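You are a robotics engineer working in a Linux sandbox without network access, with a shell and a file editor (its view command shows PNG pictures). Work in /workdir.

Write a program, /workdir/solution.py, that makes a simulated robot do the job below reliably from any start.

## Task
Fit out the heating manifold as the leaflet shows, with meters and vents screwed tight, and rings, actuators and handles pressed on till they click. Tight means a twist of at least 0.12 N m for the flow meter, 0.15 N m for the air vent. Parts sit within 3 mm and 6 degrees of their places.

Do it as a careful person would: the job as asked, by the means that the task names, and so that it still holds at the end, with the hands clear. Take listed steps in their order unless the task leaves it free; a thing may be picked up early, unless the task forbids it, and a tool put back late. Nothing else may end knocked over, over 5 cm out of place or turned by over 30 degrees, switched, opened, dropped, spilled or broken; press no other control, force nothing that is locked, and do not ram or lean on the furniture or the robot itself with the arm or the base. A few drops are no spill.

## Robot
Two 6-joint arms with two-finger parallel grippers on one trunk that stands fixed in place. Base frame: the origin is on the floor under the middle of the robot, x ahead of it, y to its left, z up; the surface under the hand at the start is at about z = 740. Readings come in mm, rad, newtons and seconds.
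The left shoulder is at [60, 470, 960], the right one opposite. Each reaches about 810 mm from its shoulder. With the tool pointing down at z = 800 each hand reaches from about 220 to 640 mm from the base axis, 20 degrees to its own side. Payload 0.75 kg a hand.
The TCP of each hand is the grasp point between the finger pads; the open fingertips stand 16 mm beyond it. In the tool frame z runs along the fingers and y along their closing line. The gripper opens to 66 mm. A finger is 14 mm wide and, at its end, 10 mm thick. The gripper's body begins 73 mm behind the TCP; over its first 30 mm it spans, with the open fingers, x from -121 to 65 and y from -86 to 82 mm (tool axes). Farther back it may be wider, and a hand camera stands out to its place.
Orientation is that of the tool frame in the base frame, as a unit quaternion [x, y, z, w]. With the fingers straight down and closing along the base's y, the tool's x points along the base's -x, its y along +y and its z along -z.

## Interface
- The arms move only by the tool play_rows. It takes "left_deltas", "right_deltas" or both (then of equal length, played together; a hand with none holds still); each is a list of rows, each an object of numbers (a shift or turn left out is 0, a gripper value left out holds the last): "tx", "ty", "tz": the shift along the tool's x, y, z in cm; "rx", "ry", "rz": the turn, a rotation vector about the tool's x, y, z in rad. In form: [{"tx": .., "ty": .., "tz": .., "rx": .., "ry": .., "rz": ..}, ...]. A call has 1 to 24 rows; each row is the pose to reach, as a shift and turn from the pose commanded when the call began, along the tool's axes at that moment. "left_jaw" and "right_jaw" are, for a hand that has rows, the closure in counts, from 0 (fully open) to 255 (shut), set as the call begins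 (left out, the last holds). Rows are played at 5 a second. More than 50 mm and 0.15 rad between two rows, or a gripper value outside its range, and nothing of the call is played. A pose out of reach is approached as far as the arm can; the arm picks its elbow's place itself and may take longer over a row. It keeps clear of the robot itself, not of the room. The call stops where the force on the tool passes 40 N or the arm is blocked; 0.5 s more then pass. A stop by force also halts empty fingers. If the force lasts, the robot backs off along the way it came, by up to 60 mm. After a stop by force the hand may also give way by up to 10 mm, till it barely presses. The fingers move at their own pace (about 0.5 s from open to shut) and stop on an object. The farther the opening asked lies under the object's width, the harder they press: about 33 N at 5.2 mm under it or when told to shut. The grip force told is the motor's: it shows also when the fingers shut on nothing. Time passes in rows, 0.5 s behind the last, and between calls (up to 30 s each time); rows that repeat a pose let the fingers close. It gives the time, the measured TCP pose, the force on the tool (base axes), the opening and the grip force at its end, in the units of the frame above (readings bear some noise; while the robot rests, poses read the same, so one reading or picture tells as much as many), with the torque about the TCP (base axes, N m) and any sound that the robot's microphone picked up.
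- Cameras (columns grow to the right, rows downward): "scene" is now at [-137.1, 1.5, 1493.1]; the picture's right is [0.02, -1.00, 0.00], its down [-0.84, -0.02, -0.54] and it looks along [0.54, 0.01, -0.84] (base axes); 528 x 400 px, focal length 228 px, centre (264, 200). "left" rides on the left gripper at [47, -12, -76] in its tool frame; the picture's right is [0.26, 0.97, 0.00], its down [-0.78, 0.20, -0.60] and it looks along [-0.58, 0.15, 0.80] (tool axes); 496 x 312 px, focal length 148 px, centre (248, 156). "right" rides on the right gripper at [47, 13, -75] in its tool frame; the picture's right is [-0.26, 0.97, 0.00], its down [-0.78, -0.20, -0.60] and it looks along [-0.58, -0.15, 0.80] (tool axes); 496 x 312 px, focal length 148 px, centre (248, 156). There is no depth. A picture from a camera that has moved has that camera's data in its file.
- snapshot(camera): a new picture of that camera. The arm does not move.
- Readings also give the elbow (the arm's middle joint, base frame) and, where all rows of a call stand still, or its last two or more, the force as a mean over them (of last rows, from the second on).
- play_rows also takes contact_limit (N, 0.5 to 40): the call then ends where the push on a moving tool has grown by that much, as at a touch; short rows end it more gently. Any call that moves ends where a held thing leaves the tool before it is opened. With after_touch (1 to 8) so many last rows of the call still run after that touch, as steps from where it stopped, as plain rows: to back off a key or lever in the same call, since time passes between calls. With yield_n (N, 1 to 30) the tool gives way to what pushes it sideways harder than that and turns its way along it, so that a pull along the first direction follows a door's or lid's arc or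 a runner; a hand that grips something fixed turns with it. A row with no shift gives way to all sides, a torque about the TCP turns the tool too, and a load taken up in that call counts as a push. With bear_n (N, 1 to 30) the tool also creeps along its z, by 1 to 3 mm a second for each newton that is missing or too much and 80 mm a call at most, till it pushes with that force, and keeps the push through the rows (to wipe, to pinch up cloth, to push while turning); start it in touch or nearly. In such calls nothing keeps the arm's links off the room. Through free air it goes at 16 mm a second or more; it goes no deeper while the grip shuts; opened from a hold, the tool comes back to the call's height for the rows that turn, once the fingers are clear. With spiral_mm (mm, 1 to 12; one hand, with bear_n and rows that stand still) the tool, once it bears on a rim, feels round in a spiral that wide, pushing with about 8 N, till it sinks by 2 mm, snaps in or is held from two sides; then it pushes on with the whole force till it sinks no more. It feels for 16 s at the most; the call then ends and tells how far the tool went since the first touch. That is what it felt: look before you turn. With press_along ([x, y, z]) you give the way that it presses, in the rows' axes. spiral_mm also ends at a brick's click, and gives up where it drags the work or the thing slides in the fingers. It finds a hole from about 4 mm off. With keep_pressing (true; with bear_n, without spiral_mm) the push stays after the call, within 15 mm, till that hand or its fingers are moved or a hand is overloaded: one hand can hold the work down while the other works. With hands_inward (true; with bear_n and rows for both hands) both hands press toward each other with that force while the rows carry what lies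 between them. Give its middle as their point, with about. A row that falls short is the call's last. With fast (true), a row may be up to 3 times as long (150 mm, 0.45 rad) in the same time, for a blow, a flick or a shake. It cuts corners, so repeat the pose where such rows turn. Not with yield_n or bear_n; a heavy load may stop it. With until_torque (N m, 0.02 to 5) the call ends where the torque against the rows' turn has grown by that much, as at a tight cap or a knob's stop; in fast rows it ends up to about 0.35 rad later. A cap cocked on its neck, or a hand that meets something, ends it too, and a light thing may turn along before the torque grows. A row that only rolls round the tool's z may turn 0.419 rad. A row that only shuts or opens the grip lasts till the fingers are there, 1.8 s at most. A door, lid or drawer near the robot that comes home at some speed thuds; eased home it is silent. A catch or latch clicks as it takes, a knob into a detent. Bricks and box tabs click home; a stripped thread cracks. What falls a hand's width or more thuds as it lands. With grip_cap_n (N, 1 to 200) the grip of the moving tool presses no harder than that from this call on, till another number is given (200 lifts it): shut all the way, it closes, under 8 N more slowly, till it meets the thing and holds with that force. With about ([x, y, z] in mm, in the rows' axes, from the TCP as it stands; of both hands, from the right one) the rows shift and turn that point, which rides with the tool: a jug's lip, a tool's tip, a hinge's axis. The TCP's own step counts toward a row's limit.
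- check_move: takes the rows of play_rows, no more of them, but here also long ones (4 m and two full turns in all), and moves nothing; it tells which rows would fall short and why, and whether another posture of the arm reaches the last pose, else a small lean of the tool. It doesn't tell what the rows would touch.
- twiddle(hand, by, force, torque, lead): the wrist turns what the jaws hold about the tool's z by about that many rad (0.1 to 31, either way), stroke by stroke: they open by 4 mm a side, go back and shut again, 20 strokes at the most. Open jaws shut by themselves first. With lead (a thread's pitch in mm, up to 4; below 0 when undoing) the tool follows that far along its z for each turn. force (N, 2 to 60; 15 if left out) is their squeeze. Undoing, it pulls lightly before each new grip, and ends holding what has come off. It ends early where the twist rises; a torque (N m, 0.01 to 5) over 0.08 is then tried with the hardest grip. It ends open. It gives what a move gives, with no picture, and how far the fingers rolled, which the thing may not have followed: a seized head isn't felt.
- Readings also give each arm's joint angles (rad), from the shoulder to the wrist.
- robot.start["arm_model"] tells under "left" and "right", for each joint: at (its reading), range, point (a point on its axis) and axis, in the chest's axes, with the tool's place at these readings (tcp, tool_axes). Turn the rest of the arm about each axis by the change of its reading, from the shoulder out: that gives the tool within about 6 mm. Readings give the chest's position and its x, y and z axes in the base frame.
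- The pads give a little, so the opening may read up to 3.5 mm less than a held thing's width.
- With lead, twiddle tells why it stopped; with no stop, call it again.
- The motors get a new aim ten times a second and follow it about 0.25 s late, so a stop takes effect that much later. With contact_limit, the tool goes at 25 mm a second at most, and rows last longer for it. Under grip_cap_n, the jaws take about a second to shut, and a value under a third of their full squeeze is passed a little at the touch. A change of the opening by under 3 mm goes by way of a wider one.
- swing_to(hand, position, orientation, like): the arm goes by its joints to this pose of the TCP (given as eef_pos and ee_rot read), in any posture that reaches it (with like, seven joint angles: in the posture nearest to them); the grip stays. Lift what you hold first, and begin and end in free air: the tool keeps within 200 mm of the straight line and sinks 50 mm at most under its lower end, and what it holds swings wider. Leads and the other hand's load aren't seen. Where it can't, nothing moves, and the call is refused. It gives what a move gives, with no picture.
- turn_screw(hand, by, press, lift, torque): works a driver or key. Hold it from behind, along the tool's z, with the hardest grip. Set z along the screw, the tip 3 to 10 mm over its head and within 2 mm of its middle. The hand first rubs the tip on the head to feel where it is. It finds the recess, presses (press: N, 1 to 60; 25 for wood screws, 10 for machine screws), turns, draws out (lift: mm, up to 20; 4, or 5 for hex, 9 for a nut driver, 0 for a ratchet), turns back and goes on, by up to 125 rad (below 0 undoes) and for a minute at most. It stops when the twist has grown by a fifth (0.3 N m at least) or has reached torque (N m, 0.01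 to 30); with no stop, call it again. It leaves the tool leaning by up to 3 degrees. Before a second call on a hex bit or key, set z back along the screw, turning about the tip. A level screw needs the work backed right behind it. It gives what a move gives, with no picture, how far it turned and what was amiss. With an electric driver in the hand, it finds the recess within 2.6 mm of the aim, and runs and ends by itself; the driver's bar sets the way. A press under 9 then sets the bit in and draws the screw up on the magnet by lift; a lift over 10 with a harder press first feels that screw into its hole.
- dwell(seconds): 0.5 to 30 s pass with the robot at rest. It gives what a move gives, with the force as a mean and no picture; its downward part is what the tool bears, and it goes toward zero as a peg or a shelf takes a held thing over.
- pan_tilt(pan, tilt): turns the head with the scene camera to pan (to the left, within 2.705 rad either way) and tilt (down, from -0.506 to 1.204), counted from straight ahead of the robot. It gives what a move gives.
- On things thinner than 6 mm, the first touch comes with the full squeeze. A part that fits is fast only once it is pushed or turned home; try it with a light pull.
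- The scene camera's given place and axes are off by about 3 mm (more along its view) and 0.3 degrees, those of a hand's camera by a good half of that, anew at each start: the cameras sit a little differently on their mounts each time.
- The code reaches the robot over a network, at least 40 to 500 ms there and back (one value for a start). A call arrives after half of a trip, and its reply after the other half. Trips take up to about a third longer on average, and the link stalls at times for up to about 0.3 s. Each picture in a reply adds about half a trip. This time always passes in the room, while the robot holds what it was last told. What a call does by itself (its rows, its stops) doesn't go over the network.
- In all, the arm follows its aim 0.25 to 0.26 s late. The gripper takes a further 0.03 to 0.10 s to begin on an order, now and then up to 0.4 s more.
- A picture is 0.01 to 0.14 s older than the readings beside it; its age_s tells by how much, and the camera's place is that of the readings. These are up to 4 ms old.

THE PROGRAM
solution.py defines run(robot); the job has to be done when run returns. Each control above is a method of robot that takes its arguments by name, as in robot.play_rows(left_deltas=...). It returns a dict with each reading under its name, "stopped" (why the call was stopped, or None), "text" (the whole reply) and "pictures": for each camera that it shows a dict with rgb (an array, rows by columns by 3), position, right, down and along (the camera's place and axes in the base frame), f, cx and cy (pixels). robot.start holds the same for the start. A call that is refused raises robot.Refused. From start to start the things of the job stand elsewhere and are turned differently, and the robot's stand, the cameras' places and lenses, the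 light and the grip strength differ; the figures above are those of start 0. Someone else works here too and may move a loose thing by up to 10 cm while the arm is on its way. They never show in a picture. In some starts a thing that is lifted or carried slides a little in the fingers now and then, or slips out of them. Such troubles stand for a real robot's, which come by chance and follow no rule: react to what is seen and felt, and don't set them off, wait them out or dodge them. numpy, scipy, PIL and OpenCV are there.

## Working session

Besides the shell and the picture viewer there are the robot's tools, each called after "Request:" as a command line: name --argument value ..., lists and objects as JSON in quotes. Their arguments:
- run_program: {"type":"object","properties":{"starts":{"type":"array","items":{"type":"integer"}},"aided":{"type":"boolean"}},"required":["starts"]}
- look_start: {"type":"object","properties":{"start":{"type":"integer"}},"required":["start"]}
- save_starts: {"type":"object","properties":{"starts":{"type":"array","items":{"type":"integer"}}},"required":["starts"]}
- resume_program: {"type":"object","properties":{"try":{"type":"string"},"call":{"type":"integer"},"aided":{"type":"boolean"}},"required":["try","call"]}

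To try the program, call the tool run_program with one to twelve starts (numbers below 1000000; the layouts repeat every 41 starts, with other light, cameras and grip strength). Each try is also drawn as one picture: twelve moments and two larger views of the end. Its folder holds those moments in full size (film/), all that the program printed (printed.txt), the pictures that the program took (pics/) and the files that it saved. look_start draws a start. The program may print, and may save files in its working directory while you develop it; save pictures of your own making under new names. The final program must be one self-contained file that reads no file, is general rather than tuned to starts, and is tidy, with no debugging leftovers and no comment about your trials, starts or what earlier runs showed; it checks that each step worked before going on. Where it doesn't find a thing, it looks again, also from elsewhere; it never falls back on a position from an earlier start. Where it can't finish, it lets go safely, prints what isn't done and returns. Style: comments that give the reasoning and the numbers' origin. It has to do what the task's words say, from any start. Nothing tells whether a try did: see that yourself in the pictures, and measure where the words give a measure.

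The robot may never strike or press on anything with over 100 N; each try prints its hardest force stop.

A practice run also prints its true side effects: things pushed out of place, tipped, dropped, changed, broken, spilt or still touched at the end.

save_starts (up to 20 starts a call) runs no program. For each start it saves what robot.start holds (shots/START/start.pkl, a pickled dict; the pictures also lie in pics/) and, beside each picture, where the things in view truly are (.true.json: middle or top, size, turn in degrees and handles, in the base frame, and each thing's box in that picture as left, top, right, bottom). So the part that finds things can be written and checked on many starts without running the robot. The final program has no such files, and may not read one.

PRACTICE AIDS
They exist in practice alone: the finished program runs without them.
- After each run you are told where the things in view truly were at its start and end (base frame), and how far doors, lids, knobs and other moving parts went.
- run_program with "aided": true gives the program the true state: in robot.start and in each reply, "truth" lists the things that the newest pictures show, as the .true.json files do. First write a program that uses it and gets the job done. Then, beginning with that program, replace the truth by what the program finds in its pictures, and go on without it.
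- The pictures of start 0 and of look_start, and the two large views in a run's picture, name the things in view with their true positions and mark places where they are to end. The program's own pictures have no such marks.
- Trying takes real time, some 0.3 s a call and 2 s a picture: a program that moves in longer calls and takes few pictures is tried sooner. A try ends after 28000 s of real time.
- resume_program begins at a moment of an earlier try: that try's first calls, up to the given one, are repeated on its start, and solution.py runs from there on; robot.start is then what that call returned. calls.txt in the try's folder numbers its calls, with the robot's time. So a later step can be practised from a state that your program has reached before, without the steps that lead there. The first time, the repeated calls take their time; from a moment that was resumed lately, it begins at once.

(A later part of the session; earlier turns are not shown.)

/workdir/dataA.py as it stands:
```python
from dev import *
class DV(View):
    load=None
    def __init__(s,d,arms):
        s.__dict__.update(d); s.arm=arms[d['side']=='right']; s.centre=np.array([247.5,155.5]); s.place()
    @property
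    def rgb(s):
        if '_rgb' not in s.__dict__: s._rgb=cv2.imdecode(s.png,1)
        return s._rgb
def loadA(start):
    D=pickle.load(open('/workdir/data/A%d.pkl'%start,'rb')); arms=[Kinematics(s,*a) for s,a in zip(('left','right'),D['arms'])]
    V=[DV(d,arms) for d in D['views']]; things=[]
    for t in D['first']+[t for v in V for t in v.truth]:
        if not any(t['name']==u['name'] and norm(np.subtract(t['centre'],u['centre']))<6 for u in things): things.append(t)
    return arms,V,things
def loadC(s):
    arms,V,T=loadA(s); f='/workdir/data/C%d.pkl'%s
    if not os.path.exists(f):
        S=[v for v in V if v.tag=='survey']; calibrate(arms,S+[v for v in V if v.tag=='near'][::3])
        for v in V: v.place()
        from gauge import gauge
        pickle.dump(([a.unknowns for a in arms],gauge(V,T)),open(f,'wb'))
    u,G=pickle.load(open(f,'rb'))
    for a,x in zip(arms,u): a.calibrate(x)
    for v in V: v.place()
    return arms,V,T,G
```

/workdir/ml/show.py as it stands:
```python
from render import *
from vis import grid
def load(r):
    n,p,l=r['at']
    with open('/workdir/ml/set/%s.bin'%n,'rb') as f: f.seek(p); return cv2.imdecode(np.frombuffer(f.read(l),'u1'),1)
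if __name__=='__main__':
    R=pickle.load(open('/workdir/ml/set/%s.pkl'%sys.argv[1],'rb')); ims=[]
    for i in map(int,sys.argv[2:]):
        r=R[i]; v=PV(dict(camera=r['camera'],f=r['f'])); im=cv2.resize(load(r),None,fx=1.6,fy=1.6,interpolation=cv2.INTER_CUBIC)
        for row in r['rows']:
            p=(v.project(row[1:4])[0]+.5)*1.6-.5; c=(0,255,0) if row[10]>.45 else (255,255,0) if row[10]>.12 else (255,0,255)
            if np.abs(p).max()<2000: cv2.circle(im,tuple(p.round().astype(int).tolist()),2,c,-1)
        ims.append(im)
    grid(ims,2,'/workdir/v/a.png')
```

View /workdir/o.png

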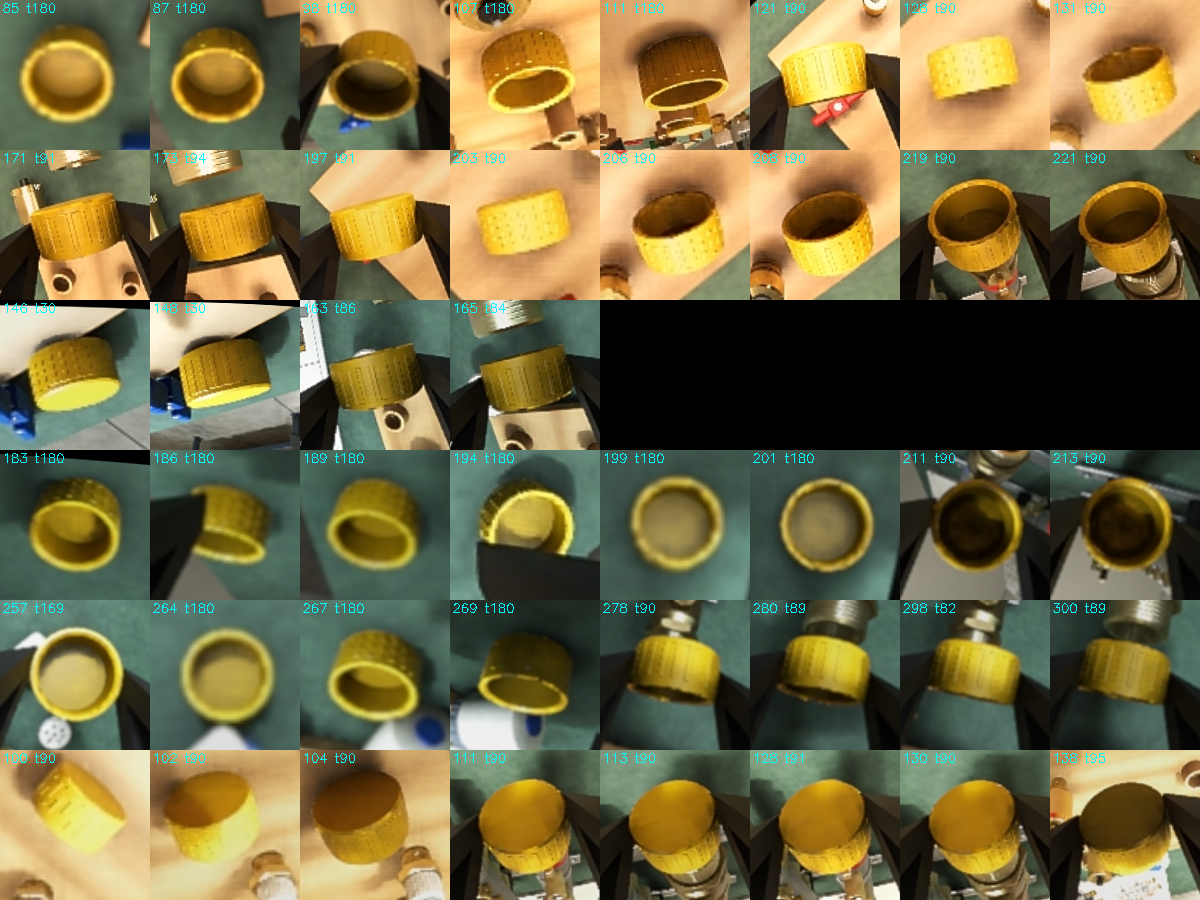

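```bash
cd /workdir; cat ml/fine.py; cat ml/common.py | head -80; tail -2 ml/f2.log
```

```text
"""the net that corrects a guessed pose"""
from common import *
ZOOM=np.array([.76,1.6,1.5,.88,.8,1.15,1.02,1.02,1.25,1.3,1.5,1.5,1.0,1.0,1.3,.6,.7]); N=64; NK=17
SPEC=((4,32,48,2,9),(2,56,64,2,9),(2,48,96,1,9),(4,144,192,2,1),(1,14,0,0,1)); NCOND=NK*3+4
CW=np.array([1.3,1,1.3,.9,1.2,1.4,1.,1.,1.3,.5,.9,1.,1.2,.5,.07,.04,.4])
def cross(a,b): return a[:,[1,2,0]]*b[:,[2,0,1]]-a[:,[2,0,1]]*b[:,[1,2,0]]
def dot(a,b): return (a*b).sum(1,keepdims=True)
def rot(a,r): t=np.sqrt(dot(r,r))+1e-9; k=r/t; return a*np.cos(t)+cross(k,a)*np.sin(t)+k*dot(k,a)*(1-np.cos(t))
def canon(k,eye,c,a,w,flip):
    """chart axes (n,3,3 columns), distance and condition"""
    z=unit(c-eye); rg=norm(c-eye); hd=((k==6)|(k==7))[:,None]
    a=np.where((k==1)[:,None]&(dot(a,z)>0),-a,a); y=np.where(hd,cross(z,w),-(a-z*dot(a,z))); y=unit(y+1e-6*cross(z,np.array([[.3,.5,.8]]))); y=np.where(dot(y,a)>0,-y,y); x=cross(y,z)*flip[:,None]
    w=np.where(dot(w,x)<0,-w,w); A=np.stack([x,y,z],2); la=np.einsum('ni,nij->nj',a,A); lw=np.einsum('ni,nij->nj',w,A)*hd
    cond=np.zeros((len(k),NCOND),F32); i=np.arange(len(k)); cond[i,k]=1; cond[i,NK+k]=la[:,1]; cond[i,2*NK+k]=la[:,2]; cond[:,-4]=la[:,0]; cond[:,-3]=lw[:,0]; cond[:,-2]=lw[:,2]; cond[:,-1]=100/rg-.6
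    return A,rg*ZOOM[k],cond,la,lw
def weights(rows,rg):
    k=rows[:,0].astype(int); return CW[k]*(rows[:,10]>.35)*(rg<450)*np.where(rg>300,.25,1)*np.where((rg<125)&(k<9),3.5,1)*np.where(rows[:,11]>1.5,rows[:,11]**.6,1)*((k>8)|(rows[:,4]==rows[:,4])|(rows[:,7]==rows[:,7]))
def samples(r,rgb,rng,n,aug=True,level=None):
    rows=r['rows'].astype(float); eye=r['camera'][:3,3]; d=rows[:,1:4]-eye; RG=norm(d); w=weights(rows,RG)
    if w.sum()==0: return []
    n=min(n,int(w.sum()*1.2)+2); i=rng.choice(len(w),n,p=w/w.sum()); k=rows[i,0].astype(int); c=rows[i,1:4]; a=rows[i,4:7]; l=rows[i,7:10]; rg=RG[i]; z=unit(d[i]); hd=(k==6)|(k==7)
    a=np.where((k==1)[:,None],l,a); a=np.where(((k>8)&(k<16))[:,None],EZ,a); a=np.where(((k==12)|(k==13))[:,None],r.get('bar',-EY),a); w=np.where(hd[:,None],l,EX)
    u=rng.random(n) if level is None else np.full(n,level); lv=(u>.5).astype(int)+(u>.82); land=(k>8)&(k<16)
    e=rng.normal(size=(n,3))*(np.array([1.1,2.6,4.5])[lv]/np.minimum(ZOOM[k],1.2))[:,None]; e+=np.nan_to_num(a)*(rng.normal(size=n)*7*(lv==2)*(k<9)*(rng.random(n)<.5))[:,None]; c0=eye+unit(c+e-eye)*(rg*np.exp(rng.normal(size=n)*np.array([.02,.05,.09])[lv]))[:,None]
    t=rng.normal(size=(n,3))*np.where(land,.03,np.array([.055,.17,.42])[lv])[:,None]; wild=(u>.93)&~land&(k<16); t[wild]=unit(t[wild])*rng.uniform(.5,3.14,(wild.sum(),1)); t=np.where((wild&hd)[:,None],w*rng.uniform(-3.14,3.14,(n,1))+.25*t/3,t); a0,w0=rot(a,t),rot(w,t)
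    seen=np.ones(n); H=r.get('hard',()); neg=np.flatnonzero(rng.random(n)<((.26 if len(H) else .11) if level is None else 0))
    for j in neg:
        if len(H) and rng.random()<.65:
            p=np.exp(np.minimum(H[:,10],2)*.5)*np.where(H[:,0]>14,.25,1); h=H[rng.choice(len(H),p=p/p.sum())].astype(float); k[j]=int(h[0]); c0[j]=h[1:4]+rng.normal(size=3)*2.5
            if norm(c0[j]-eye)<330 and rng.random()<.3 and h[3]<860: c0[j]=eye+(c0[j]-eye)*np.exp(rng.normal(0,.1))
            a0[j]=unit(h[4:7]+rng.normal(size=3)*.15) if k[j]!=15 else EZ; w0[j]=unit(h[7:10]+rng.normal(size=3)*.1); seen[j]=-1 if k[j]>14 and not(-520<(c0[j]-r['board'])[1]<330 and r['leaf']) else 0; continue
        m=rng.random(); k[j]=kk=rng.integers(NK) if m<.8 else k[j]
        if m>.4: zz=unit(np.r_[(rng.uniform([0,0],[496,312])-[247.5,155.5])/r['f'],1])@r['camera'][:3,:3].T if m<.8 else unit(z[j]+rng.normal(size=3)*22/rg[j]); c0[j]=eye+zz*(np.clip((eye[2]-rng.uniform(750,860))/max(-zz[2],.3),80,450) if m<.8 and m>.45 else rng.uniform(75,110) if m<.45 else rg[j])
        same=(rows[:,0]==kk)&(rows[:,10]>.05); zz=unit(c0[j]-eye); bad=same.any() and (norm(d[same]-(d[same]@zz)[:,None]*zz)<14/min(ZOOM[kk],1)).any()
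        b=c0[j]-r['board']; seen[j]=-1 if bad or (kk>14 and not(-520<b[1]<400 and r['leaf'])) else 0; a0[j]=EZ if rng.random()<.5 or 8<kk<16 else unit(rng.normal(size=3)); w0[j]=unit(np.cross(a0[j],rng.normal(size=3)))
    A,dist,cond,la,lw=canon(k,eye,c0,a0,w0,rng.choice([-1,1],n)); loc=lambda v:np.einsum('ni,nij->nj',v,A); l=loc(z); ta,tw=loc(a),loc(w)
    ta=np.where((k==1)[:,None]&(dot(ta,la)<0),-ta,ta); tw=np.where(dot(tw,lw)<0,-tw,tw); T=np.zeros((n,13),F32); T[:,0]=seen; T[:,1:3]=2*dist[:,None]*l[:,:2]/np.maximum(1+l[:,2:],.01)/4; T[:,3]=np.log(rg/norm(c0-eye))*12; T[:,4:7]=(ta-la)*4; T[:,7:10]=(tw-lw)*4*hd[:,None]
    T[:,10]=k; T[:,11]=np.where(k>8,2,rows[i,11]!=float(F32(1.001))); T[:,12]=rg
    return [(colour(chart_image(rgb,r['camera'],r['f'],A[j],dist[j],N),rng,aug),cond[j],T[j]) for j in range(n) if seen[j]>=0]
# outputs: 0 seen, 1:3 shift (4 px), 3 log range (1/12), 4:7 axis (1/4), 7:10 wing (1/4), 10:14 log spreads (shift, range, axis across, axis along)
GROUPS=((slice(1,3),.06,1.),(slice(3,4),.04,.8),(slice(4,6),.03,.8),(slice(6,7),.04,.6))
def loss(o,T,S):
    o=o.reshape(len(T),-1); g=np.zeros_like(o); seen=T[:,0]; p=1/(1+np.exp(-np.clip(o[:,0],-20,20))); g[:,0]=(p-seen)*np.where(seen>0,1,3)*3; k=T[:,10]; part=((k<9)|(k==16))*seen; e=o[:,:10]-T[:,:10]; E=[]
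    S['fn']+=((p<.5)*seen).sum(); S['fp']+=((p>.5)*(1-seen)).sum(); S['pos']+=seen.sum(); S['neg']+=(1-seen).sum()+1e-9
    for j,(sl,fl,w) in enumerate(GROUPS):
        m=(seen if j<2 else part)*np.where(k>13,.4,1); d=np.sqrt((e[:,sl]**2).sum(1)+(fl*.5)**2); sg=np.exp(np.clip(o[:,10+j]-1.5,-6,2)); wt=m*w/(sg+fl)**.7; g[:,sl]=e[:,sl]*(wt/d)[:,None]; g[:,10+j]=m*np.clip(1-d/sg,-3,1)*.35; E.append(d)
        if j==2: d=np.sqrt((e[:,7:10]**2).sum(1)+.0004); g[:,7:10]=e[:,7:10]*(wt*((k==6)|(k==7))/d)[:,None]
    S.setdefault('E',[]).append(np.c_[T[:,10:13],E[0]*4/ZOOM[k.astype(int)],E[1]/12*100,E[2]/4*57,E[3]/4*57][seen>0])
    return g.reshape(len(T),1,1,-1)
def fmt(S):
    E=np.vstack(S['E']); o='fn %.3f fp %.3f'%(S['fn']/S['pos'],S['fp']/S['neg'])
    for tag,m in(('R',E[:,1]==1),('S',(E[:,1]==0)&(E[:,2]>125)),('H',(E[:,1]==0)&(E[:,2]<125)),('HR',(E[:,1]==1)&(E[:,2]<125)),('M',(E[:,1]==2)&(E[:,0]<14))): o+=' |%s %.2f %.1f%%'%(tag,*np.median(E[m,3:5],0))+(' %.1f %.1f'%tuple(np.median(E[m,5:],0)) if tag!='M' else '')
    return o
def batch(b): return (np.stack([c[j] for c in b]) for j in range(3))
if __name__=='__main__':
    A=args(batch=64,every=1000); R,Rv=sets(A.val); pw=np.array([(A.runw if r['at'][0][0]=='R' else 1.)*(1.5 if r['real'] else 1) for r in R]); pw/=pw.sum(); rng=np.random.default_rng(0); val=[]
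    for r in [Rv[i] for i in rng.integers(len(Rv),size=400)]: val+=[(np.round((c[0]+1.8)*255/4).astype('u1'),*c[1:]) for c in samples(r,load(r),rng,5,False,.6)]
    def make_step(rng):
        buf=[]; order=[]
        def one(P,G,S):
            for _ in range(A.batch//16):
                while len(buf)<500:
                    if not order: order.extend(rng.choice(len(R),2000,p=pw))
                    r=R[order.pop()]; buf.extend(samples(r,load(r),rng,12))
                b=[]
                for j in rng.integers(480,size=16): buf[j],buf[-1]=buf[-1],buf[j]; b.append(buf.pop())
                x,c,T=batch(b); keep=[]; net.backward(P,keep,c,loss(net.forward(P,x,c,keep),T,S),G)
        return one
    def report(P,S):
        Sv=defaultdict(float); Sv['neg']=1
        for j in range(0,len(val),16): x,c,T=batch(val[j:j+16]); loss(net.forward(P,colour(x,0,False),c),T,Sv)
        return fmt(S)+'  VAL '+fmt(Sv)[18:]
    print(len(R),'pictures'); fit(A,pickle.load(open(A.init,'rb')) if A.init else net.init(SPEC,NCOND,rng),make_step,report)
import os; os.environ['OMP_NUM_THREADS']=os.environ['OPENBLAS_NUM_THREADS']='1'
from show import *
import net,glob,multiprocessing as mp
from collections import defaultdict
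cv2.setNumThreads(1)
_g={}
def chart_image(rgb,cam,f,axes,dist,n):
    if n not in _g: a=np.arange(n,dtype=F32)-F32((n-1)/2); u,v=np.meshgrid(a,a); _g[n]=np.stack([u.ravel(),v.ravel(),np.ones(n*n,F32),(u*u+v*v).ravel()])
    M=((cam[:3,:3].T@axes)[:,[0,1,2,2]]*[1/dist,1/dist,1,-1/(4*dist*dist)]).astype(F32); r=M@_g[n]; z=F32(f)/np.maximum(r[2],F32(.05))
    return cv2.remap(rgb,(r[0]*z+F32(247.5)).reshape(n,n),(r[1]*z+F32(155.5)).reshape(n,n),cv2.INTER_LINEAR)
_r=np.random.default_rng(5); LUTS=[(np.clip((np.arange(256)[:,None]/255)**np.exp(_r.normal(0,.1))*np.exp(_r.normal(0,.12)+_r.normal(0,.03,3)),0,1)*4-1.8).reshape(256,1,3).astype(F32) for _ in range(500)]
SATS=[(s*np.eye(3)+(1-s)/3).astype(F32) for s in np.exp(_r.normal(0,.13,50))]
def colour(im,rng,aug=True):
    if not aug: return im.astype(F32)*F32(4/255)-F32(1.8)
    u=rng.random(4)
    if u[0]<.1: im=cv2.GaussianBlur(im,(0,0),.5+6*u[0])
    x=cv2.LUT(im,LUTS[int(u[1]*500)]); return cv2.transform(x,SATS[int(u[3]*50)]) if u[2]<.4 else x
def ns(G):
    X=G/(np.linalg.norm(G)+1e-9); t=X.shape[0]>X.shape[1]; X=X.T if t else X
    for _ in range(5): A=X@X.T; X=3.4445*X+(-4.775*A+2.0315*A@A)@X
    return X.T if t else X
def views(buf,P0):
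    a=np.frombuffer(buf,F32); o=0; out=[]
    for l in P0:
        out.append([])
        for p in l: out[-1].append(a[o:o+p.size].reshape(p.shape)); o+=p.size
    return out
def sets(val):
    R,Rv=[],[]
    for f in sorted(glob.glob('/workdir/ml/set/*.pkl')): (Rv if os.path.basename(f)[:-4] in val.split(',') else R).extend(r for r in pickle.load(open(f,'rb')) if 'real' in r)
    return R,Rv
def args(**d):
    import argparse; ap=argparse.ArgumentParser(); ap.add_argument('out'); ap.add_argument('--init')
    for k,v in dict(dict(steps=2000,lr=2e-3,wd=.03,every=500,val='S116,S117',runw=1.,warm=150),**d).items(): ap.add_argument('--'+k,type=type(v),default=v)
    return ap.parse_args()
def fit(A,P0,make_step,report,tie=None):
    """make_step(rng) gives a function that adds one batch's gradient"""
    n=sum(p.size for l in P0 for p in l); print(n,'weights',flush=True); ctx=mp.get_context('fork'); pb=ctx.RawArray('f',n); gb=[ctx.RawArray('f',n) for _ in range(2)]; bar=ctx.Barrier(2); P=views(pb,P0); GG=[views(g,P0) for g in gb]
    for l,m in zip(P,P0):
        for p,q in zip(l,m): p[...]=q
    def worker(me):
        one=make_step(np.random.default_rng([me,int(time.time())])); S=defaultdict(float); t0=time.time(); mine=[(i,j) for i in range(len(P)) for j in range(len(P[i])) if i%2==me]
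        M={k:np.zeros_like(P[k[0]][k[1]]) for k in mine}; V={k:np.zeros_like(M[k]) for k in mine}; flat=np.frombuffer(gb[me],F32)
        for step in range(1,A.steps+1):
            flat[:]=0; one(P,GG[me],S); bar.wait(); lr=A.lr*min(step/A.warm,1,(1-step/(A.steps+1))/.8+.003)
            for i,j in mine:
                g=GG[0][i][j]+GG[1][i][j]; p=P[i][j]; m=M[i,j]; v=V[i,j]
                if not np.isfinite(g).all(): continue
                if tie: g=tie(i,j,g)
                if j!=1 and i<len(P)-1: m*=F32(.95); m+=g; p*=F32(1-lr*A.wd); p-=F32(lr*.2*np.sqrt(max(g.shape)))*ns(g+F32(.95)*m)
                else: m+=F32(.1)*(g-m); v+=F32(.005)*(g*g-v); p-=F32(lr*(1.5 if j==1 else .3))*m/(np.sqrt(v/F32(1-.995**step))+F32(1e-3))
                if tie and step%50==0: p[...]=tie(i,j,p)
            bar.wait()
            if me==0 and (step%A.every==0 or step==A.steps): print(step,int(time.time()-t0),report(P,S),flush=True); S.clear(); pickle.dump([[p.copy() for p in l] for l in P],open(A.out,'wb'))
    ctx.Process(target=worker,args=(1,),daemon=True).start(); worker(0)
27000 4722 fn 0.013 fp 0.021 |R 0.49 1.1% 1.7 0.8 |S 0.51 1.2% 2.0 1.2 |H 0.45 1.0% 1.9 0.9 |HR 0.55 1.0% 1.8 0.7 |M 0.49 1.4%  VAL |R 0.58 1.2% 2.0 0.8 |S 0.56 1.4% 2.0 1.1 |H 0.55 1.2% 2.4 1.1 |HR 0.75 1.2% 2.0 0.8 |M 0.50 2.0%
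28000 4882 fn 0.012 fp 0.020 |R 0.48 1.0% 1.7 0.8 |S 0.51 1.2% 2.0 1.3 |H 0.44 1.0% 1.9 0.8 |HR 0.53 1.0% 1.6 0.7 |M 0.49 1.4%  VAL |R 0.58 1.2% 2.0 0.8 |S 0.57 1.5% 2.1 1.1 |H 0.52 1.1% 2.3 1.0 |HR 0.73 1.3% 2.1 0.8 |M 0.51 2.0%
```

```bash
cd /workdir; cat ml/gen.py; cat ml/render.py; ls ml/set | wc -l; du -sh ml/set
```

```text
"""makes training pictures: real views with drawn parts added, and 3D labels"""
from render import *
import glob
SLEEVES=[('sl',x,y) for x in(36,-32) for y in(134,76.5,19)]+[('sm',104,-76),('sm',104,-139.5),('ss',36,-55),('ss',36,-129)]
def man_things(F,skip=()):
    """F: manifold frame (u,v,h). returns solids [(key,T,label)]"""
    out=[]
    for j,(vv,h) in enumerate(((-48,60),(48,80))):
        for key,u,name in [('vp' if j==0 else 'mp',u,'port') for u in(-50,0,50)]+[('ap',100,'port'),('we',-100,'well'),('st',-153,'stem')]:
            L=size(key)[0]; out.append((key,F@pose([u,vv,h+L/2]),None if (j,u) in skip else (K[name],apply(F,[[u,vv,h+L]])[0],(j,u))))
        out.append(('bar',F@frame([-32,vv,h],EX),None))
        if (j,-194) not in skip: out.append((None,None,(K['inlet'],apply(F,[[-194,vv,h]])[0],(j,-194))))
        out.append((None,None,(K['plug'],apply(F,[[127,vv,h]])[0],None)))
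    return out
def seats(j_u=None):
    S=[(0,(1,u),[u,48,136]) for u in(-50,0,50)]+[(1,(1,u),[u,48,128]) for u in(-50,0,50)]+[(2,(0,u),[u,-48,96]) for u in(-50,0,50)]+[(3,(0,u),[u,-48,112]) for u in(-50,0,50)]
    for k,u,h in((4,100,114),(5,-100,98),(6,-153,101),(8,-187,60)): S+=[(k+(j if k==6 else 0),(j,-194 if k==8 else u),[u,96*j-48,h+20*j]) for j in(0,1)]
    return S
def masks():
    f='/workdir/ml/masks.pkl'
    if os.path.exists(f): return pickle.load(open(f,'rb'))
    A={}
    for s in range(100,118):
        for v in loadC(s)[1]:
            if v.tag=='near':
                o=min((8,13.5,19,22,29.5,37.5,45,55,66),key=lambda o:abs(o-v.opening)); a=A.setdefault((v.side,o),[0,0]); a[0]=a[0]+(v.rgb.max(2)<75).astype('f'); a[1]+=1
    M={k:cv2.morphologyEx((a[0]/a[1]>.6).astype('u1'),cv2.MORPH_OPEN,np.ones((3,3)))>0 for k,a in A.items()}; pickle.dump(M,open(f,'wb')); return M
MASKS=masks()
def finger_depth(v):
    m=MASKS[min((k for k in MASKS if k[0]==v.side),key=lambda k:abs(k[1]-v.opening))]; D=np.full((312,496),np.inf,F32); C=inverse(v.tool)@v.camera
    r=(grid_rays(v,(slice(0,312),slice(0,496)),1)[0].reshape(312,496,3)[m])@v.tool[:3,:3].astype(F32); d=np.full(len(r),95,F32); o=C[:3,3].astype(F32)
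    for t in np.arange(110,10,-2.5):
        x,y,z=(o+F32(t)*r).T; d[(z<17)&(np.abs(x)<8+.36*(16-z))&(np.abs(y)>v.opening/2)&(np.abs(y)<v.opening/2+32)]=t
    D[m]=d; return D
def box_depth(v,T,half,rays):
    o=((v.eye-T[:3,3])@T[:3,:3]).astype(F32); d=rays@T[:3,:3].astype(F32); h=np.array(half,F32)
    with np.errstate(all='ignore'): a,b=(-h-o)/d,(h-o)/d
    t0=np.minimum(a,b).max(1); return np.where((np.maximum(a,b).min(1)>t0)&(t0>0),t0,np.inf).reshape(312,496)
def lab(k,c,T=None,known=True,site=None,w=1.,arrow=None):
    a=np.full(3,np.nan); l=np.full(3,np.nan)
    if T is not None and known:
        if k==1: l=T[:3,2]
        else: a=T[:3,2]
        if k in(6,7): l=T[:3,0]
    if arrow is not None: a=arrow
    return dict(k=k,c=np.array(c,float),a=a,l=l,site=site,w=w,own=None)
def part_pose(t,G,fix=None):
    k=K[t['name']]; c=apply(G,[t['centre']])[0]
    if t['tilt']<=1 or t['tilt']>=179:
        for z in(740,754):
            if abs(c[2]-LEN[k]/2-z)<.9: c[2]=z+LEN[k]/2
        return pose(c,G[:3,:3]@turn([0,0,t['yaw']*DEG])@turn([np.pi*(t['tilt']>90),0,0])),True
    if fix is not None: return pose(c,fix),True
    return pose(c,G[:3,:3]@turn([0,0,t['yaw']*DEG])@turn([t['tilt']*DEG,0,0])),False
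def static_scene(T,G,fixes={}):
    get=lambda n:[t for t in T if t['name']==n]; B=G@pose(np.array(get('manifold kit board')[0]['centre'])*[1,1,0]+[-.5,0,0])
    F=B@pose([0,-437,740],turn([0,0,-np.pi/2])); solids=[]; extra=[]
    for t in T:
        if t['name'] in K:
            P,known=part_pose(t,G,fixes.get(tuple(t['centre']))); solids.append((K[t['name']],P,lab(K[t['name']],P[:3,3],P,known)))
        elif 'pack' in t['name']: solids.append((None,None,lab(K['pack'],apply(G,[t['centre']])[0])))
        elif t['name']=='manifold leaflet':
            a=t['yaw']*DEG; e,b=heading(np.array(a)),heading(np.array(a+np.pi/2))
            for sg in(-1,1): solids.append((None,None,lab(K['corner'],apply(G,[np.array(t['centre'])*[1,1,0]+e*210*sg-b*96.5+740*EZ])[0],arrow=G[:3,:3]@e*-sg,w=.3)))
    for key,x,y in SLEEVES:
        L=size(key)[0]; solids.append((key,B@pose([x,y,754+L/2]),lab(K['sleeve'],apply(B,[[x,y,754+L]])[0])))
    for key,P,l in man_things(F): solids.append((key,P,l and lab(l[0],l[1],site=l[2])))
    return B,F,solids
def own_of_point(v,c,r):
    px,d=v.project(c); rr=r*v.f/max(d,1)
    if d<5 or not(-rr<px[0]<495+rr and -rr<px[1]<311+rr): return None
    lo=np.maximum(px-rr,0).astype(int); hi=np.minimum(px+rr+1,[496,312]).astype(int); w=(slice(lo[1],hi[1]),slice(lo[0],hi[0]))
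    return w,np.full((hi[1]-lo[1],hi[0]-lo[0]),norm(c-v.eye)-(12 if r<20 else 35),F32)
def scene_depth(v,B,solids):
    rays=grid_rays(v,(slice(0,312),slice(0,496)),1)[0]; D=np.minimum(finger_depth(v),box_depth(v,B@pose([0,0,747]),(132.5,170,7),rays)); L=[]
    for key,P,l in solids:
        o=depth_of(v,key,P) if key is not None and norm(P[:3,3]-v.eye)<650 else None
        if o: D[o[0]]=np.minimum(D[o[0]],o[1])
        if l:
            l=dict(l); l['own']=o if l['k']<9 else own_of_point(v,l['c'],{K['pack']:22,K['plug']:17,K['inlet']:16}.get(l['k'],9))
            if l['own'] and l['k'] in(K['plug'],K['inlet']): l['own']=(l['own'][0],l['own'][1]-15)
            if l['own']: L.append(l)
    return D,L
def finish(v,D,L,occupied=()):
    rows=[]
    for l in L:
        if l['site'] in occupied and l['k']>8: continue
        w,o=l['own']; m=np.isfinite(o)
        if m.sum()<4: continue
        vis=(D[w][m]>o[m]-2.5).mean(); px,d=v.project(l['c']); edge=min(px[0],495-px[0],px[1],311-px[1])*d/v.f if d>1 else -99
        vis*=np.clip(.55+edge/25,0,1); rows.append([l['k'],*l['c'],*l['a'],*l['l'],vis,l['w']])
    return np.array(rows,F32).reshape(-1,12)
REST={0:(95,),1:(90,),2:(81,81,147),3:(90,90,180),4:(85,89),5:(56,56,90,180),6:(90,90,180),7:(90,90,180),8:(90,180,180)}
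def random_pose(k,rng):
    u=rng.random(); t=0 if u<.2 else rng.choice(REST[k])+rng.normal(0,3) if u<.65 else rng.uniform(0,55) if u<.82 else np.arccos(rng.uniform(-1,1))/DEG
    sp=rng.uniform(0,7) if k not in(6,7) or u>.75 else rng.normal(0,.05)
    return turn([0,0,rng.uniform(0,7)])@turn([t*DEG,0,0])@turn([0,0,sp])
def low_point(k,R):
    if k in(6,7): p=np.array([[x,y,z] for x,yy,zs in((7.5,6.5,(-10.5,6.5)),(-7.5,6.5,(-10.5,6.5)),(26,4,(-3.5,10.5)),(-26,4,(-3.5,10.5))) for y in(yy,-yy) for z in zs]); return (p@R[2]).min()
    p=np.array(PROF[k]); return ((p[:,1]-LEN[k]/2)*R[2,2]-p[:,0]*np.sqrt(max(1-R[2,2]**2,0))).min()
def axis_pts(k,P): return P[:3,3]+np.linspace(-1,1,5)[:,None]*(P[:3,0]*21 if k in(6,7) else P[:3,2]*max(LEN[k]/2-9,0))
RAD={0:10,1:14,2:11,3:19,4:14,5:17,6:8,7:8,8:18,'sl':13,'sm':12,'ss':8}
GRIPS={0:((13.8,(40,74)),(19,(20,38))),1:((29,(4,10)),),2:((22,(12,25)),(22,(14,22))),3:((38,(12,50)),),4:((30,(25,60)),),5:((37.5,(24,33)),(8.5,(4,16))),6:((13,(6,16)),(52,(10,15))),7:((13,(6,16)),(52,(10,15))),8:((37.5,(5,16)),)}
def shadow(v,img,D,k,P,floor,light,rng):
    s=np.zeros((156,248),F32)
    for d,pw in zip(light.dirs[:2],(1,.6)):
        m=np.zeros((156,248),'u1')
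        for c in axis_pts(k,P):
            q=c-d*(c[2]-floor)/d[2]; px,z=v.project(q+RAD[k]*heading(np.linspace(0,6.3,10)))
            if (z>10).all(): cv2.fillConvexPoly(m,np.clip(px/2,-999,999).astype('i'),1)
        s+=m*F32(pw)
    return s
def compose(v,D,L,B,F,solids,rng,hand=True,mount=True,count=7,used=()):
    img,white=prep(v); D=D.copy(); L=list(L); light=Light(rng,white); g=v.rgb[...,1].astype(F32); new=[]; occ=set(used)
    sharpness=np.abs(cv2.Laplacian(g,-1)).mean()/max(np.abs(cv2.Laplacian(cv2.GaussianBlur(g,(0,0),1.5),-1)).mean(),1e-3); blur=float(np.clip(1.35-.16*sharpness,.3,1.1))*rng.uniform(.8,1.2); sharp=rng.uniform(0,.9)*(blur<.7)
    taken=[(axis_pts(key,P) if key in LEN else P[None,:3,3],RAD[key]) for key,P,l in solids if key in RAD]; Fi,Bi=inverse(F),inverse(B)
    for _ in range(count*5):
        if len(new)>=count: break
        r=v.rays(rng.uniform([20,10],[476,300]))
        if r[2]>-.45: continue
        c=v.eye+r*(755-v.eye[2])/r[2]; m=apply(Fi,c[None])[0]; b=apply(Bi,c[None])[0]
        if norm(c-v.eye)>380 or not(-190<b[0]<200 and -590<b[1]<290) or (abs(abs(m[0])-85)<45 and abs(m[1])<125) or (b[0]>150 and b[1]<0): continue
        k=rng.choice(9,p=np.array([1.2,1,1.4,.9,1.2,1.4,.9,.9,1.3])/10.2); R=random_pose(k,rng); floor=754 if abs(b[0])<138 and abs(b[1])<175 else 740; c[2]=floor-low_point(k,R); P=pose(c,R); a=axis_pts(k,P)
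        if m[0]>-235 and abs(m[1])<105 and 2*c[2]-2*floor>38: continue
        if any(norm(a[:,None]-p[None]).min()<RAD[k]+r for p,r in taken): continue
        taken.append((a,RAD[k])); new.append((k,P,floor))
    if new:
        s=sum(shadow(v,img,D,k,P,f,light,rng) for k,P,f in new); s=cv2.resize(cv2.GaussianBlur(np.minimum(s,1.4),(0,0),rng.uniform(.6,2.2)),(496,312)); img*=(1-rng.uniform(.1,.38)*s)[...,None]
    if mount and rng.random()<.75:
        stage=rng.integers(1,26); S=seats()
        for i,(k,site,c) in enumerate(S):
            if i<stage and rng.random()<.93 and not(k==2 and stage>i+3) and site not in used:
                if k==1 and site not in occ: continue
                R=turn([0,-np.pi/2,0]) if k==8 else turn([0,0,rng.uniform(0,7)*(k not in(6,7))]); up=rng.uniform(0,7)*(rng.random()<.25); R=turn(rng.normal(0,.01+.01*up,3))@R
                if i>stage-4 and rng.random()<.3: up=rng.uniform(5,14); R0=R; R=turn(rng.normal(0,.2,3))@R; c=c+(R[:,2]-R0[:,2])*(LEN[k]/2-up)
                new.append((k,F@pose(c+up*R[:,2],R),740)); occ.add(site)
    if hand:
        opts=[(k,w,s) for k in GRIPS for w,s in GRIPS[k] if abs(w-v.opening)<3.1]
        if opts and rng.random()<.93:
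            k,w,s=opts[rng.integers(len(opts))]; phi=rng.normal(0,.1) if rng.random()<.4 else rng.uniform(-1.4,1.4) if rng.random()<.65 else rng.uniform(-3.14,3.14)
            if k==5 and w<10: phi=np.pi+rng.uniform(-1.4,1.4)
            R=turn([rng.normal(0,.02),0,0])@turn([0,phi+np.pi,0])@turn([0,0,rng.uniform(0,7) if k not in(6,7) else np.pi/2*(w>40)]); P=v.tool@pose(np.array([rng.normal(0,3.2),0,rng.uniform(-3,17)])-R[:,2]*(rng.uniform(*s)-LEN[k]/2),R); new.append((k,P,740))
    new.sort(key=lambda n:-norm(n[1][:3,3]-v.eye)+30*(n[0]==1)*0); before=img.copy()
    for k,P,floor in new:
        o=draw(v,img,D,k,P,light,rng,blur,floor,sharp)
        if o: l=lab(k,P[:3,3],P); l['own']=o; l['w']=1.001; L.append(l)
    img+=(np.abs(img-before).max(2,keepdims=True)>.01)*rng.standard_normal(img.shape,F32)*F32(rng.uniform(.002,.015))
    return np.clip(img*255+.5,0,255).astype('u1'),finish(v,D,L,occ)
def record(v,rgb,rows,B):
    return dict(jpg=cv2.imencode('.jpg',rgb,[cv2.IMWRITE_JPEG_QUALITY,96,cv2.IMWRITE_JPEG_SAMPLING_FACTOR,cv2.IMWRITE_JPEG_SAMPLING_FACTOR_444])[1],camera=v.camera,f=v.f,rows=rows,board=B[:3,3])
def store(name,out):
    os.makedirs('/workdir/ml/set',exist_ok=True); pos=0
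    with open('/workdir/ml/set/%s.bin'%name,'wb') as f:
        for r in out: j=r.pop('jpg').tobytes(); f.write(j); r['at']=(name,pos,len(j)); pos+=len(j)
    pickle.dump(out,open('/workdir/ml/set/%s.pkl'%name,'wb'))
"""dev only: sphere-traced parts for training pictures"""
import sys; sys.path.insert(0,'/workdir')
from dataA import *
F32=np.float32
NAMES=['flow meter','lock ring','valve insert','valve actuator','air vent','dial thermometer','blue wing handle','red wing handle','inlet cap','port','well','stem','inlet','plug','sleeve','pack','corner']
K={n:i for i,n in enumerate(NAMES)}
LEN={0:72,1:13,2:31,3:52.5,4:67,5:34,6:21,7:21,8:20}
PROF={0:[(0,8),(4.4,8),(4.4,.6),(5,0),(8.2,0),(9.5,1),(9.5,13.5),(11.5,13.5),(11.5,21),(9.75,21),(9.75,36),(7,36),(7,69.5),(5,72),(0,72)],
1:[(10.3,0),(13.5,0),(14.5,1),(14.5,12),(13.5,13),(10.3,13)],
2:[(0,9),(4.5,9),(4.5,.8),(5.3,0),(7.8,0),(8.8,.5),(9.3,1.5),(9.3,13.5),(11.4,13.5),(11.4,22.3),(10.7,23),(5,23),(5,26),(1.5,26),(1.5,31),(0,31)],
3:[(15,0),(19.2,0),(19.2,10),(19.5,10),(19.5,46),(19,48.5),(17,50),(8,51),(8,52.5),(0,52.5),(0,11),(15,11)],
4:[(4,0),(7.2,0),(7.75,.8),(7.75,12.5),(9.5,12.5),(9.5,19),(11,19),(14.75,23),(14.75,52.5),(15.5,52.5),(15.5,58),(14.5,59),(4.25,60),(4.25,66.3),(3.6,67),(0,67),(0,6),(4,6)],
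5:[(0,0),(3.3,0),(4.25,1.2),(4.25,21),(6,21),(6,22),(19,22),(19,33.3),(18.3,34),(0,34)],
8:[(17,0),(19,0),(19,18.8),(17.8,20),(0,20),(0,17),(17,17)],
'sl':[(10.5,0),(13.5,0),(13.5,16),(10.5,16)],'sm':[(9,0),(12,0),(12,16),(9,16)],'ss':[(5.5,0),(8.5,0),(8.5,23),(5.5,23)],
'vp':[(0,0),(13,0),(13,18),(16.5,18),(16.5,24),(14.5,24),(14.5,34),(10,34),(10,20),(0,20)],'mp':[(0,0),(13.5,0),(13.5,34),(10,34),(10,20),(0,20)],
'ap':[(0,0),(12,0),(12,34),(8,34),(8,20),(0,20)],'we':[(0,0),(9,0),(9,42),(5,42),(5,20),(0,20)],'st':[(0,0),(9,0),(9,32),(4,32),(4,41),(0,41)],
'bar':[(0,0),(16.5,0),(16.5,17),(21,17),(20,24),(20,70),(19.5,70),(19.5,324),(0,324)]}
HEX={0:(13.5,21),4:(12.5,19)}
PP=8.; _S={}
def table(k):
    if k not in _S:
        p=np.array(PROF[k],float); L=p[:,1].max(); R=p[:,0].max(); pp=PP if L<100 else 2.; z,r=np.indices((int((L+16)*pp),int((R+8)*pp)))/pp; z=z-8; d=np.full(z.shape,99.); ins=np.zeros(z.shape,bool)
        for a,b in zip(p,np.roll(p,-1,0)):
            e=b-a
            if e[1]: ins^=((a[1]>z+1e-4)!=(b[1]>z+1e-4))&(r+1e-4<a[0]+(z-a[1])*e[0]/e[1])
            if a[0] or b[0]: t=np.clip(((r-a[0])*e[0]+(z-a[1])*e[1])/(e@e),0,1); d=np.minimum(d,np.hypot(r-a[0]-t*e[0],z-a[1]-t*e[1]))
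        _S[k]=(cv2.GaussianBlur(np.where(ins,-d,d).astype(F32),(0,0),1.5)-F32(.1),L,R+(2 if k in HEX else 0),pp)
    return _S[k]
def rbox(x,y,z,h,r):
    a,b,c=np.abs(x)-(h[0]-r),np.abs(y)-(h[1]-r),np.abs(z)-(h[2]-r)
    return np.sqrt(np.maximum(a,0)**2+np.maximum(b,0)**2+np.maximum(c,0)**2)+np.minimum(np.maximum(a,np.maximum(b,c)),0)-r
def size(k): return (21,27) if k in (6,7) else table(k)[1:3]
def sdf(k,x,y,z):
    """z from the foot"""
    if k in (6,7):
        d=np.minimum(rbox(x,y,z-8.5,(7.5,6.5,8.5),1.),rbox(np.abs(x)-16.5,y,z-14,(9.5,4,7),2.2))
        return np.maximum(d,-rbox(x,y,z,(4.6,3.2,9),.3))
    d,L,R,pp=table(k); r=np.sqrt(x*x+y*y)
    if k in HEX:
        ax,ay=np.abs(x),np.abs(y); r=np.where((z>HEX[k][0]-.2)&(z<HEX[k][1]+.2),np.maximum(ay,F32(.866)*ax+F32(.5)*ay),r)
    n=len(r); m=-n%512
    u=np.concatenate([r*F32(pp),np.zeros(m,F32)]).reshape(-1,512); v=np.concatenate([(z+8)*F32(pp),np.zeros(m,F32)]).reshape(-1,512)
    return cv2.remap(d,u,v,cv2.INTER_LINEAR,borderMode=cv2.BORDER_REPLICATE).ravel()[:n]
def trace(k,T,eye,rays,steps=40,eps=.06):
    """T: pose of the middle. returns indices, range, local points, local rays"""
    L,R=size(k); o=((eye-T[:3,3])@T[:3,:3]+[0,0,L/2]).astype(F32); d=rays@T[:3,:3].astype(F32)
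    hi=np.array([R+.5,(7 if k in(6,7) else R+.5),L+.5],F32); lo=-hi; lo[2]=-.5
    with np.errstate(all='ignore'): a,b=(lo-o)/d,(hi-o)/d
    t0=np.maximum(np.minimum(a,b).max(1),1); t1=np.maximum(a,b).min(1); idx=np.flatnonzero(t1>t0)
    t,t1=t0[idx],t1[idx]; dx,dy,dz=(np.ascontiguousarray(d[idx,i]) for i in range(3)); HI,HT=[],[]
    for it in range(steps):
        if not len(idx): break
        s=sdf(k,o[0]+t*dx,o[1]+t*dy,o[2]+t*dz); t=t+s; hit=s<(eps if it<steps-1 else .5)
        HI.append(idx[hit]); HT.append(t[hit]); go=~hit&(t<t1); idx,t,t1,dx,dy,dz=idx[go],t[go],t1[go],dx[go],dy[go],dz[go]
    if not HI: return np.zeros(0,int),np.zeros(0,F32),None,None
    idx,t=np.concatenate(HI),np.concatenate(HT); return idx,t,o+t[:,None]*d[idx],d[idx]
BRASS=(.80,.56,.17); STEEL=(.72,.72,.72)
def material(k,p,d,n,rng):
    x,y,z=p.T; r=np.hypot(x,y); az=np.arctan2(y,x); N=len(p); col=np.zeros((N,3),F32); met=np.zeros(N,F32); al=np.ones(N,F32); side=np.abs(n[:,2])<.5
    def put(m,c,me=0): col[m]=np.array(c)*np.exp(rng.normal(0,.03,3)+rng.normal(0,.08)); met[m]=me
    def knurl(m,cnt,a): m=m&side; s=(a*np.sin(cnt*az[m]))[:,None]; n[m]=unit(n[m]+s*np.c_[-np.sin(az[m]),np.cos(az[m]),0*az[m]]); col[m]*=1-.35*np.abs(s)
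    def thread(m): m=m&side; n[m]=unit(n[m]+.45*np.sin(z[m]*4.2+az[m])[:,None]*EZ)
    A=np.ones(N,bool)
    if k==0:
        put(A,BRASS,1); col[(r<4.7)&(z<9)&(z>.7)]*=.15; thread((z<13)&(r>8)); put((abs(z-2.5)<.6)&side,(.05,.04,.03)); m=z>21.15; put(m,(.85,.85,.83)); knurl(m&(z<35.8),24,.3)
        m=(z>36.15)|((z>35.5)&(r<7.2)); put(m,(.52,.56,.6)); al[m]=rng.uniform(.5,.8)
        t=-(x*d[:,0]+y*d[:,1])/np.maximum(d[:,0]**2+d[:,1]**2,1e-4); c=p+t[:,None]*d; off=np.hypot(c[:,0],c[:,1]); sl=np.abs(d[:,2])/np.sqrt(np.maximum(1-d[:,2]**2,1e-4))
        w=m&(off<.9)&(c[:,2]>36)&(c[:,2]<62); put(w,(.1,.1,.1)); al[w]=.85
        w=m&(off<5.2)&(abs(c[:,2]-63)<1.8+np.sqrt(np.maximum(27-off**2,0))*sl); put(w,(.65,.17,.2) if rng.random()<.5 else (.7,.33,.36)); al[w]=.9
        w=m&side&(z<66)&((z-36)%5.5<.55)&(np.sin(az*2)>-.7); put(w,(.1,.1,.12)); al[w]=.85
    elif k==1: put(A,(.55,.015,.018)); knurl(r>14,24,.35); col[r<11.2]*=.6
    elif k==2:
        put(A,BRASS,1); col[(r<4.8)&(z<10)&(z>.8)]*=.12; put(side&(r>8)&((abs(z-4.5)<.6)|(abs(z-9)<.6)),(.04,.03,.02)); put((z>23.1)|((z>22.5)&(r<5.2)),(.04,.04,.045)); put(z>26.15,STEEL,.6)
    elif k==3:
        put(A,(.85,.85,.84)); m=z<10; put(m,(.16,.17,.2)); knurl(m&(r>18),36,.4); put((z>51.1)|((z>50)&(r<8.2)),(.03,.13,.68)); m=(r<15.3)&(z<13); col[m]*=rng.uniform(.25,.8)
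    elif k==4:
        put(A,BRASS,1); thread((z<12.4)&(r>7)); knurl((z>52.5)&(z<58),30,.4); put((z>60.3)|((z>59)&(r<4.6)),(.025,.025,.028)); col[(r<4.2)&(z<7)]*=.2
    elif k==5:
        put(A,STEEL,1); m=(z>33.5)&(r<17.3); put(m,(.9,.9,.9)); put(m&(r<1.2),(.03,.03,.03)); put(m&(r>14.5)&(r<16.3)&(np.sin(az*30)>.6)&(az>-2.2),(.45,.45,.45))
        put(m&(abs(r-10.5)<1.7)&(np.sin(az*6)>.55)&(np.sin(x*3.1)*np.sin(y*2.7+x)>-.25),(.2,.2,.2)); put(m&(abs(y)<.5)&(x>1)&(x<14),(.7,.1,.05))
    elif k in(6,7): put(A,(.015,.09,.43) if k==6 else (.55,.015,.018)); put((z>16.5)&(r<3.3),STEEL,.5); col[(abs(x)<4.8)&(abs(y)<3.4)&(z<9.5)]*=.25
    elif k==8:
        put(A,(.8,.56,.015)); knurl(r>18.5,36,.45); m=(r<17.3)&(z<18); col[m]*=rng.uniform(.4,.85)
    return col,met,al
class Light:
    def __init__(s,rng,white):
        s.white=(white*np.exp(rng.normal(0,.22))*np.exp(rng.normal(0,.025,3))).astype(F32); s.dirs=unit(rng.normal(0,.7,(3,3))*[1,1,.2]+EZ).astype(F32); s.pw=rng.dirichlet([1,1,1])*rng.uniform(.5,1.1)
        s.amb=rng.uniform(.08,.5); s.low=rng.uniform(.25,.9); s.sky=np.exp(rng.uniform(-3.2,-.5)); s.w=rng.normal(0,2.2,(4,3)).astype(F32); s.ph=rng.uniform(0,7,4).astype(F32); s.shine=rng.choice([15,40,100]); s.spec=rng.uniform(.5,7); s.rough=np.exp(rng.uniform(-4,-1.2))
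def shade(k,T,p,d,light,rng,ground,floor):
    e=F32(.2); x,y,z=(np.ascontiguousarray(c) for c in p.T); s0=sdf(k,x,y,z)
    n=unit(np.c_[sdf(k,x+e,y,z)-s0,sdf(k,x,y+e,z)-s0,sdf(k,x,y,z+e)-s0]).astype(F32); q=p+4*n
    ao=np.clip(sdf(k,*(np.ascontiguousarray(c) for c in q.T))/4,0,1)*.6+.4
    col,met,al=material(k,p,d,n,rng); R=T[:3,:3].astype(F32); n=n@R.T; d=d@R.T; P=(p-[0,0,LEN[k]/2])@R.T+T[:3,3]
    ref=d-2*np.sum(d*n,1,keepdims=True)*n; g=ground(P,ref); up=n[:,2:]*.5+.5
    ao=ao*(1-(1-light.low)*np.exp(-np.maximum(P[:,2]-floor,0)/22)*np.clip(1.15-n[:,2],0,1))
    dif=light.white*(light.amb*(.3+.7*up)+(np.maximum(n@light.dirs.T,0)@light.pw)[:,None])+.35*(1-up)*g.mean(0)
    sp=(np.maximum(ref@light.dirs.T,0)**light.shine@light.pw)[:,None]*light.spec*light.white
    sky=light.white*(light.sky*np.exp(.45*np.sin(ref@light.w.T+light.ph).sum(1)))[:,None]; t=np.clip(.5+ref[:,2:]*4,0,1)
    env=(t*sky+(1-t)*g)*(1-light.rough)+light.rough*dif; fres=.012+.3*(1-np.abs(np.sum(d*n,1,keepdims=True)))**5; m=met[:,None]
    return (m*col*(env+3*sp)+(1-m)*(col*dif+fres*env+.25*sp))*ao[:,None],al
def window(v,k,T,pad=2):
    L,R=size(k); c=np.array([[a,b,z] for a in(-R,R) for b in(-R,R) for z in(-L/2,L/2)]); px,d=v.project(apply(T,c))
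    if (d<3).all(): return None
    if (d<3).any(): px=np.clip(px,-999,999)
    lo=np.maximum(np.floor(px.min(0))-pad,0).astype(int); hi=np.minimum(np.ceil(px.max(0))+pad+1,[496,312]).astype(int)
    return None if (hi<=lo).any() else (slice(lo[1],hi[1]),slice(lo[0],hi[0]))
def grid_rays(v,w,ss):
    ys=(np.arange(w[0].start*ss,w[0].stop*ss)+.5)/ss-.5; xs=(np.arange(w[1].start*ss,w[1].stop*ss)+.5)/ss-.5
    r=np.empty((len(ys),len(xs),3),F32); r[...,0]=((xs-247.5)/v.f)[None]; r[...,1]=((ys-155.5)/v.f)[:,None]; r[...,2]=1
    r/=np.sqrt((r*r).sum(2))[...,None]; return r.reshape(-1,3)@v.camera[:3,:3].T.astype(F32),r.shape[:2]
def depth_of(v,k,T):
    w=window(v,k,T,0)
    if w is None: return None
    rays,sh=grid_rays(v,w,1); idx,t,_,_=trace(k,T,v.eye,rays,14,.4); D=np.full(sh[0]*sh[1],np.inf,F32); D[idx]=t; return w,D.reshape(sh)
def draw(v,img,depth,k,T,light,rng,blur,floor,sharp=0):
    """img: linear float picture, changed in place. returns window and the part's own depth"""
    w=window(v,k,T,4)
    if w is None: return None
    ss=2 if (w[0].stop-w[0].start)*(w[1].stop-w[1].start)<9000 else 1
    rays,sh=grid_rays(v,w,ss); idx,t,p,d=trace(k,T,v.eye,rays)
    if len(idx)<8: return None
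    def ground(P,ref):
        Q=P+ref*np.clip((floor-P[:,2])/np.minimum(ref[:,2],-.05),0,150)[:,None]; Q[:,2]=floor; px=np.clip(v.project(Q)[0],0,[495,311]).astype(int); return v.soft[px[:,1],px[:,0]]
    c,al=shade(k,T,p,d,light,rng,ground,floor); D=np.full(sh[0]*sh[1],np.inf,F32); D[idx]=t; D=D.reshape(sh)
    front=t<np.repeat(np.repeat(depth[w],ss,0),ss,1).ravel()[idx]+.3; al=al*front
    layer=np.zeros((sh[0]*sh[1],4),F32); layer[idx]=np.c_[np.minimum(c,1.5)*al[:,None],al]; layer=layer.reshape(*sh,4)
    if ss>1: layer=cv2.resize(layer,None,fx=.5,fy=.5,interpolation=cv2.INTER_AREA)
    a=layer[...,3:]; cg=np.minimum(layer[...,:3]/np.maximum(a,1e-4),1)**(1/2.2); layer=np.dstack([cg*a,a]); layer=cv2.GaussianBlur(layer,(0,0),blur)
    if sharp: layer=layer+sharp*(layer-cv2.GaussianBlur(layer,(0,0),1.))
    img[w]=img[w]*(1-layer[...,3:])+layer[...,:3]; D=D[::ss,::ss]; depth[w]=np.minimum(depth[w],D); return w,D
def frame(c,a,spin=0.):
    return pose(c,swing(EZ,unit(a))@turn([0,0,spin]))
def prep(v):
    im=v.rgb.astype(F32)/255; v.soft=cv2.blur(im,(7,7))**2.2; m=cloth_mask(v.rgb)>0
    return im,(np.median(v.soft[m],0)/np.array([.083,.162,.121]) if m.sum()>2000 else np.ones(3))
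if __name__=='__main__':
    from vis import *
    rng=np.random.default_rng(0); C={}; t0=0; n=0
    for s in range(100,108):
        arms,V,T,G=loadC(s)
        for t in T:
            if t['name'] not in K or t['tilt']>0: continue
            k=K[t['name']]; c=apply(G,[t['centre']])[0]; c[2]=t['foot_top_z'][0]+LEN[k]/2
            for v in best_views(V,c+np.array([[25,0,0],[-25,0,0],[0,25,0],[0,-25,0],[0,0,30]]),1,side=1.0):
                r=norm(v.eye-c); C.setdefault(k,[]).append((r*(v.project(c)[1]/r)**1.5*(1+1.5*unit(v.eye-c)[2]),v,c,t))
    ims=[]
    for k in (0,2,3,4,5,6,1,8):
        for _,v,c,t in sorted(C[k],key=lambda x:x[0])[:4]:
            h=42 if k in(0,4) else 32; ims.append(virtual(v,c,h,170).rgb); im,white=prep(v)
            m=np.zeros((312,496),'u1'); Tp=frame(c,EZ,t['yaw']*DEG); w,D=depth_of(v,k,Tp); m[w]=np.isfinite(D); im=cv2.inpaint(v.rgb,cv2.dilate(m,np.ones((7,7))),3,cv2.INPAINT_TELEA).astype(F32)/255
            a=time.time(); draw(v,im,np.full((312,496),np.inf,F32),k,Tp,Light(rng,white),rng,.5,t['foot_top_z'][0],.3); t0+=time.time()-a; n+=1
            u=PV(dict(rgb=np.clip(im*255,0,255).astype('u1'),camera=v.camera,f=v.f)); ims.append(virtual(u,c,h,170).rgb)
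    grid(ims,8,'v/a.png'); print(t0/n)
92
1.7G	ml/set
```

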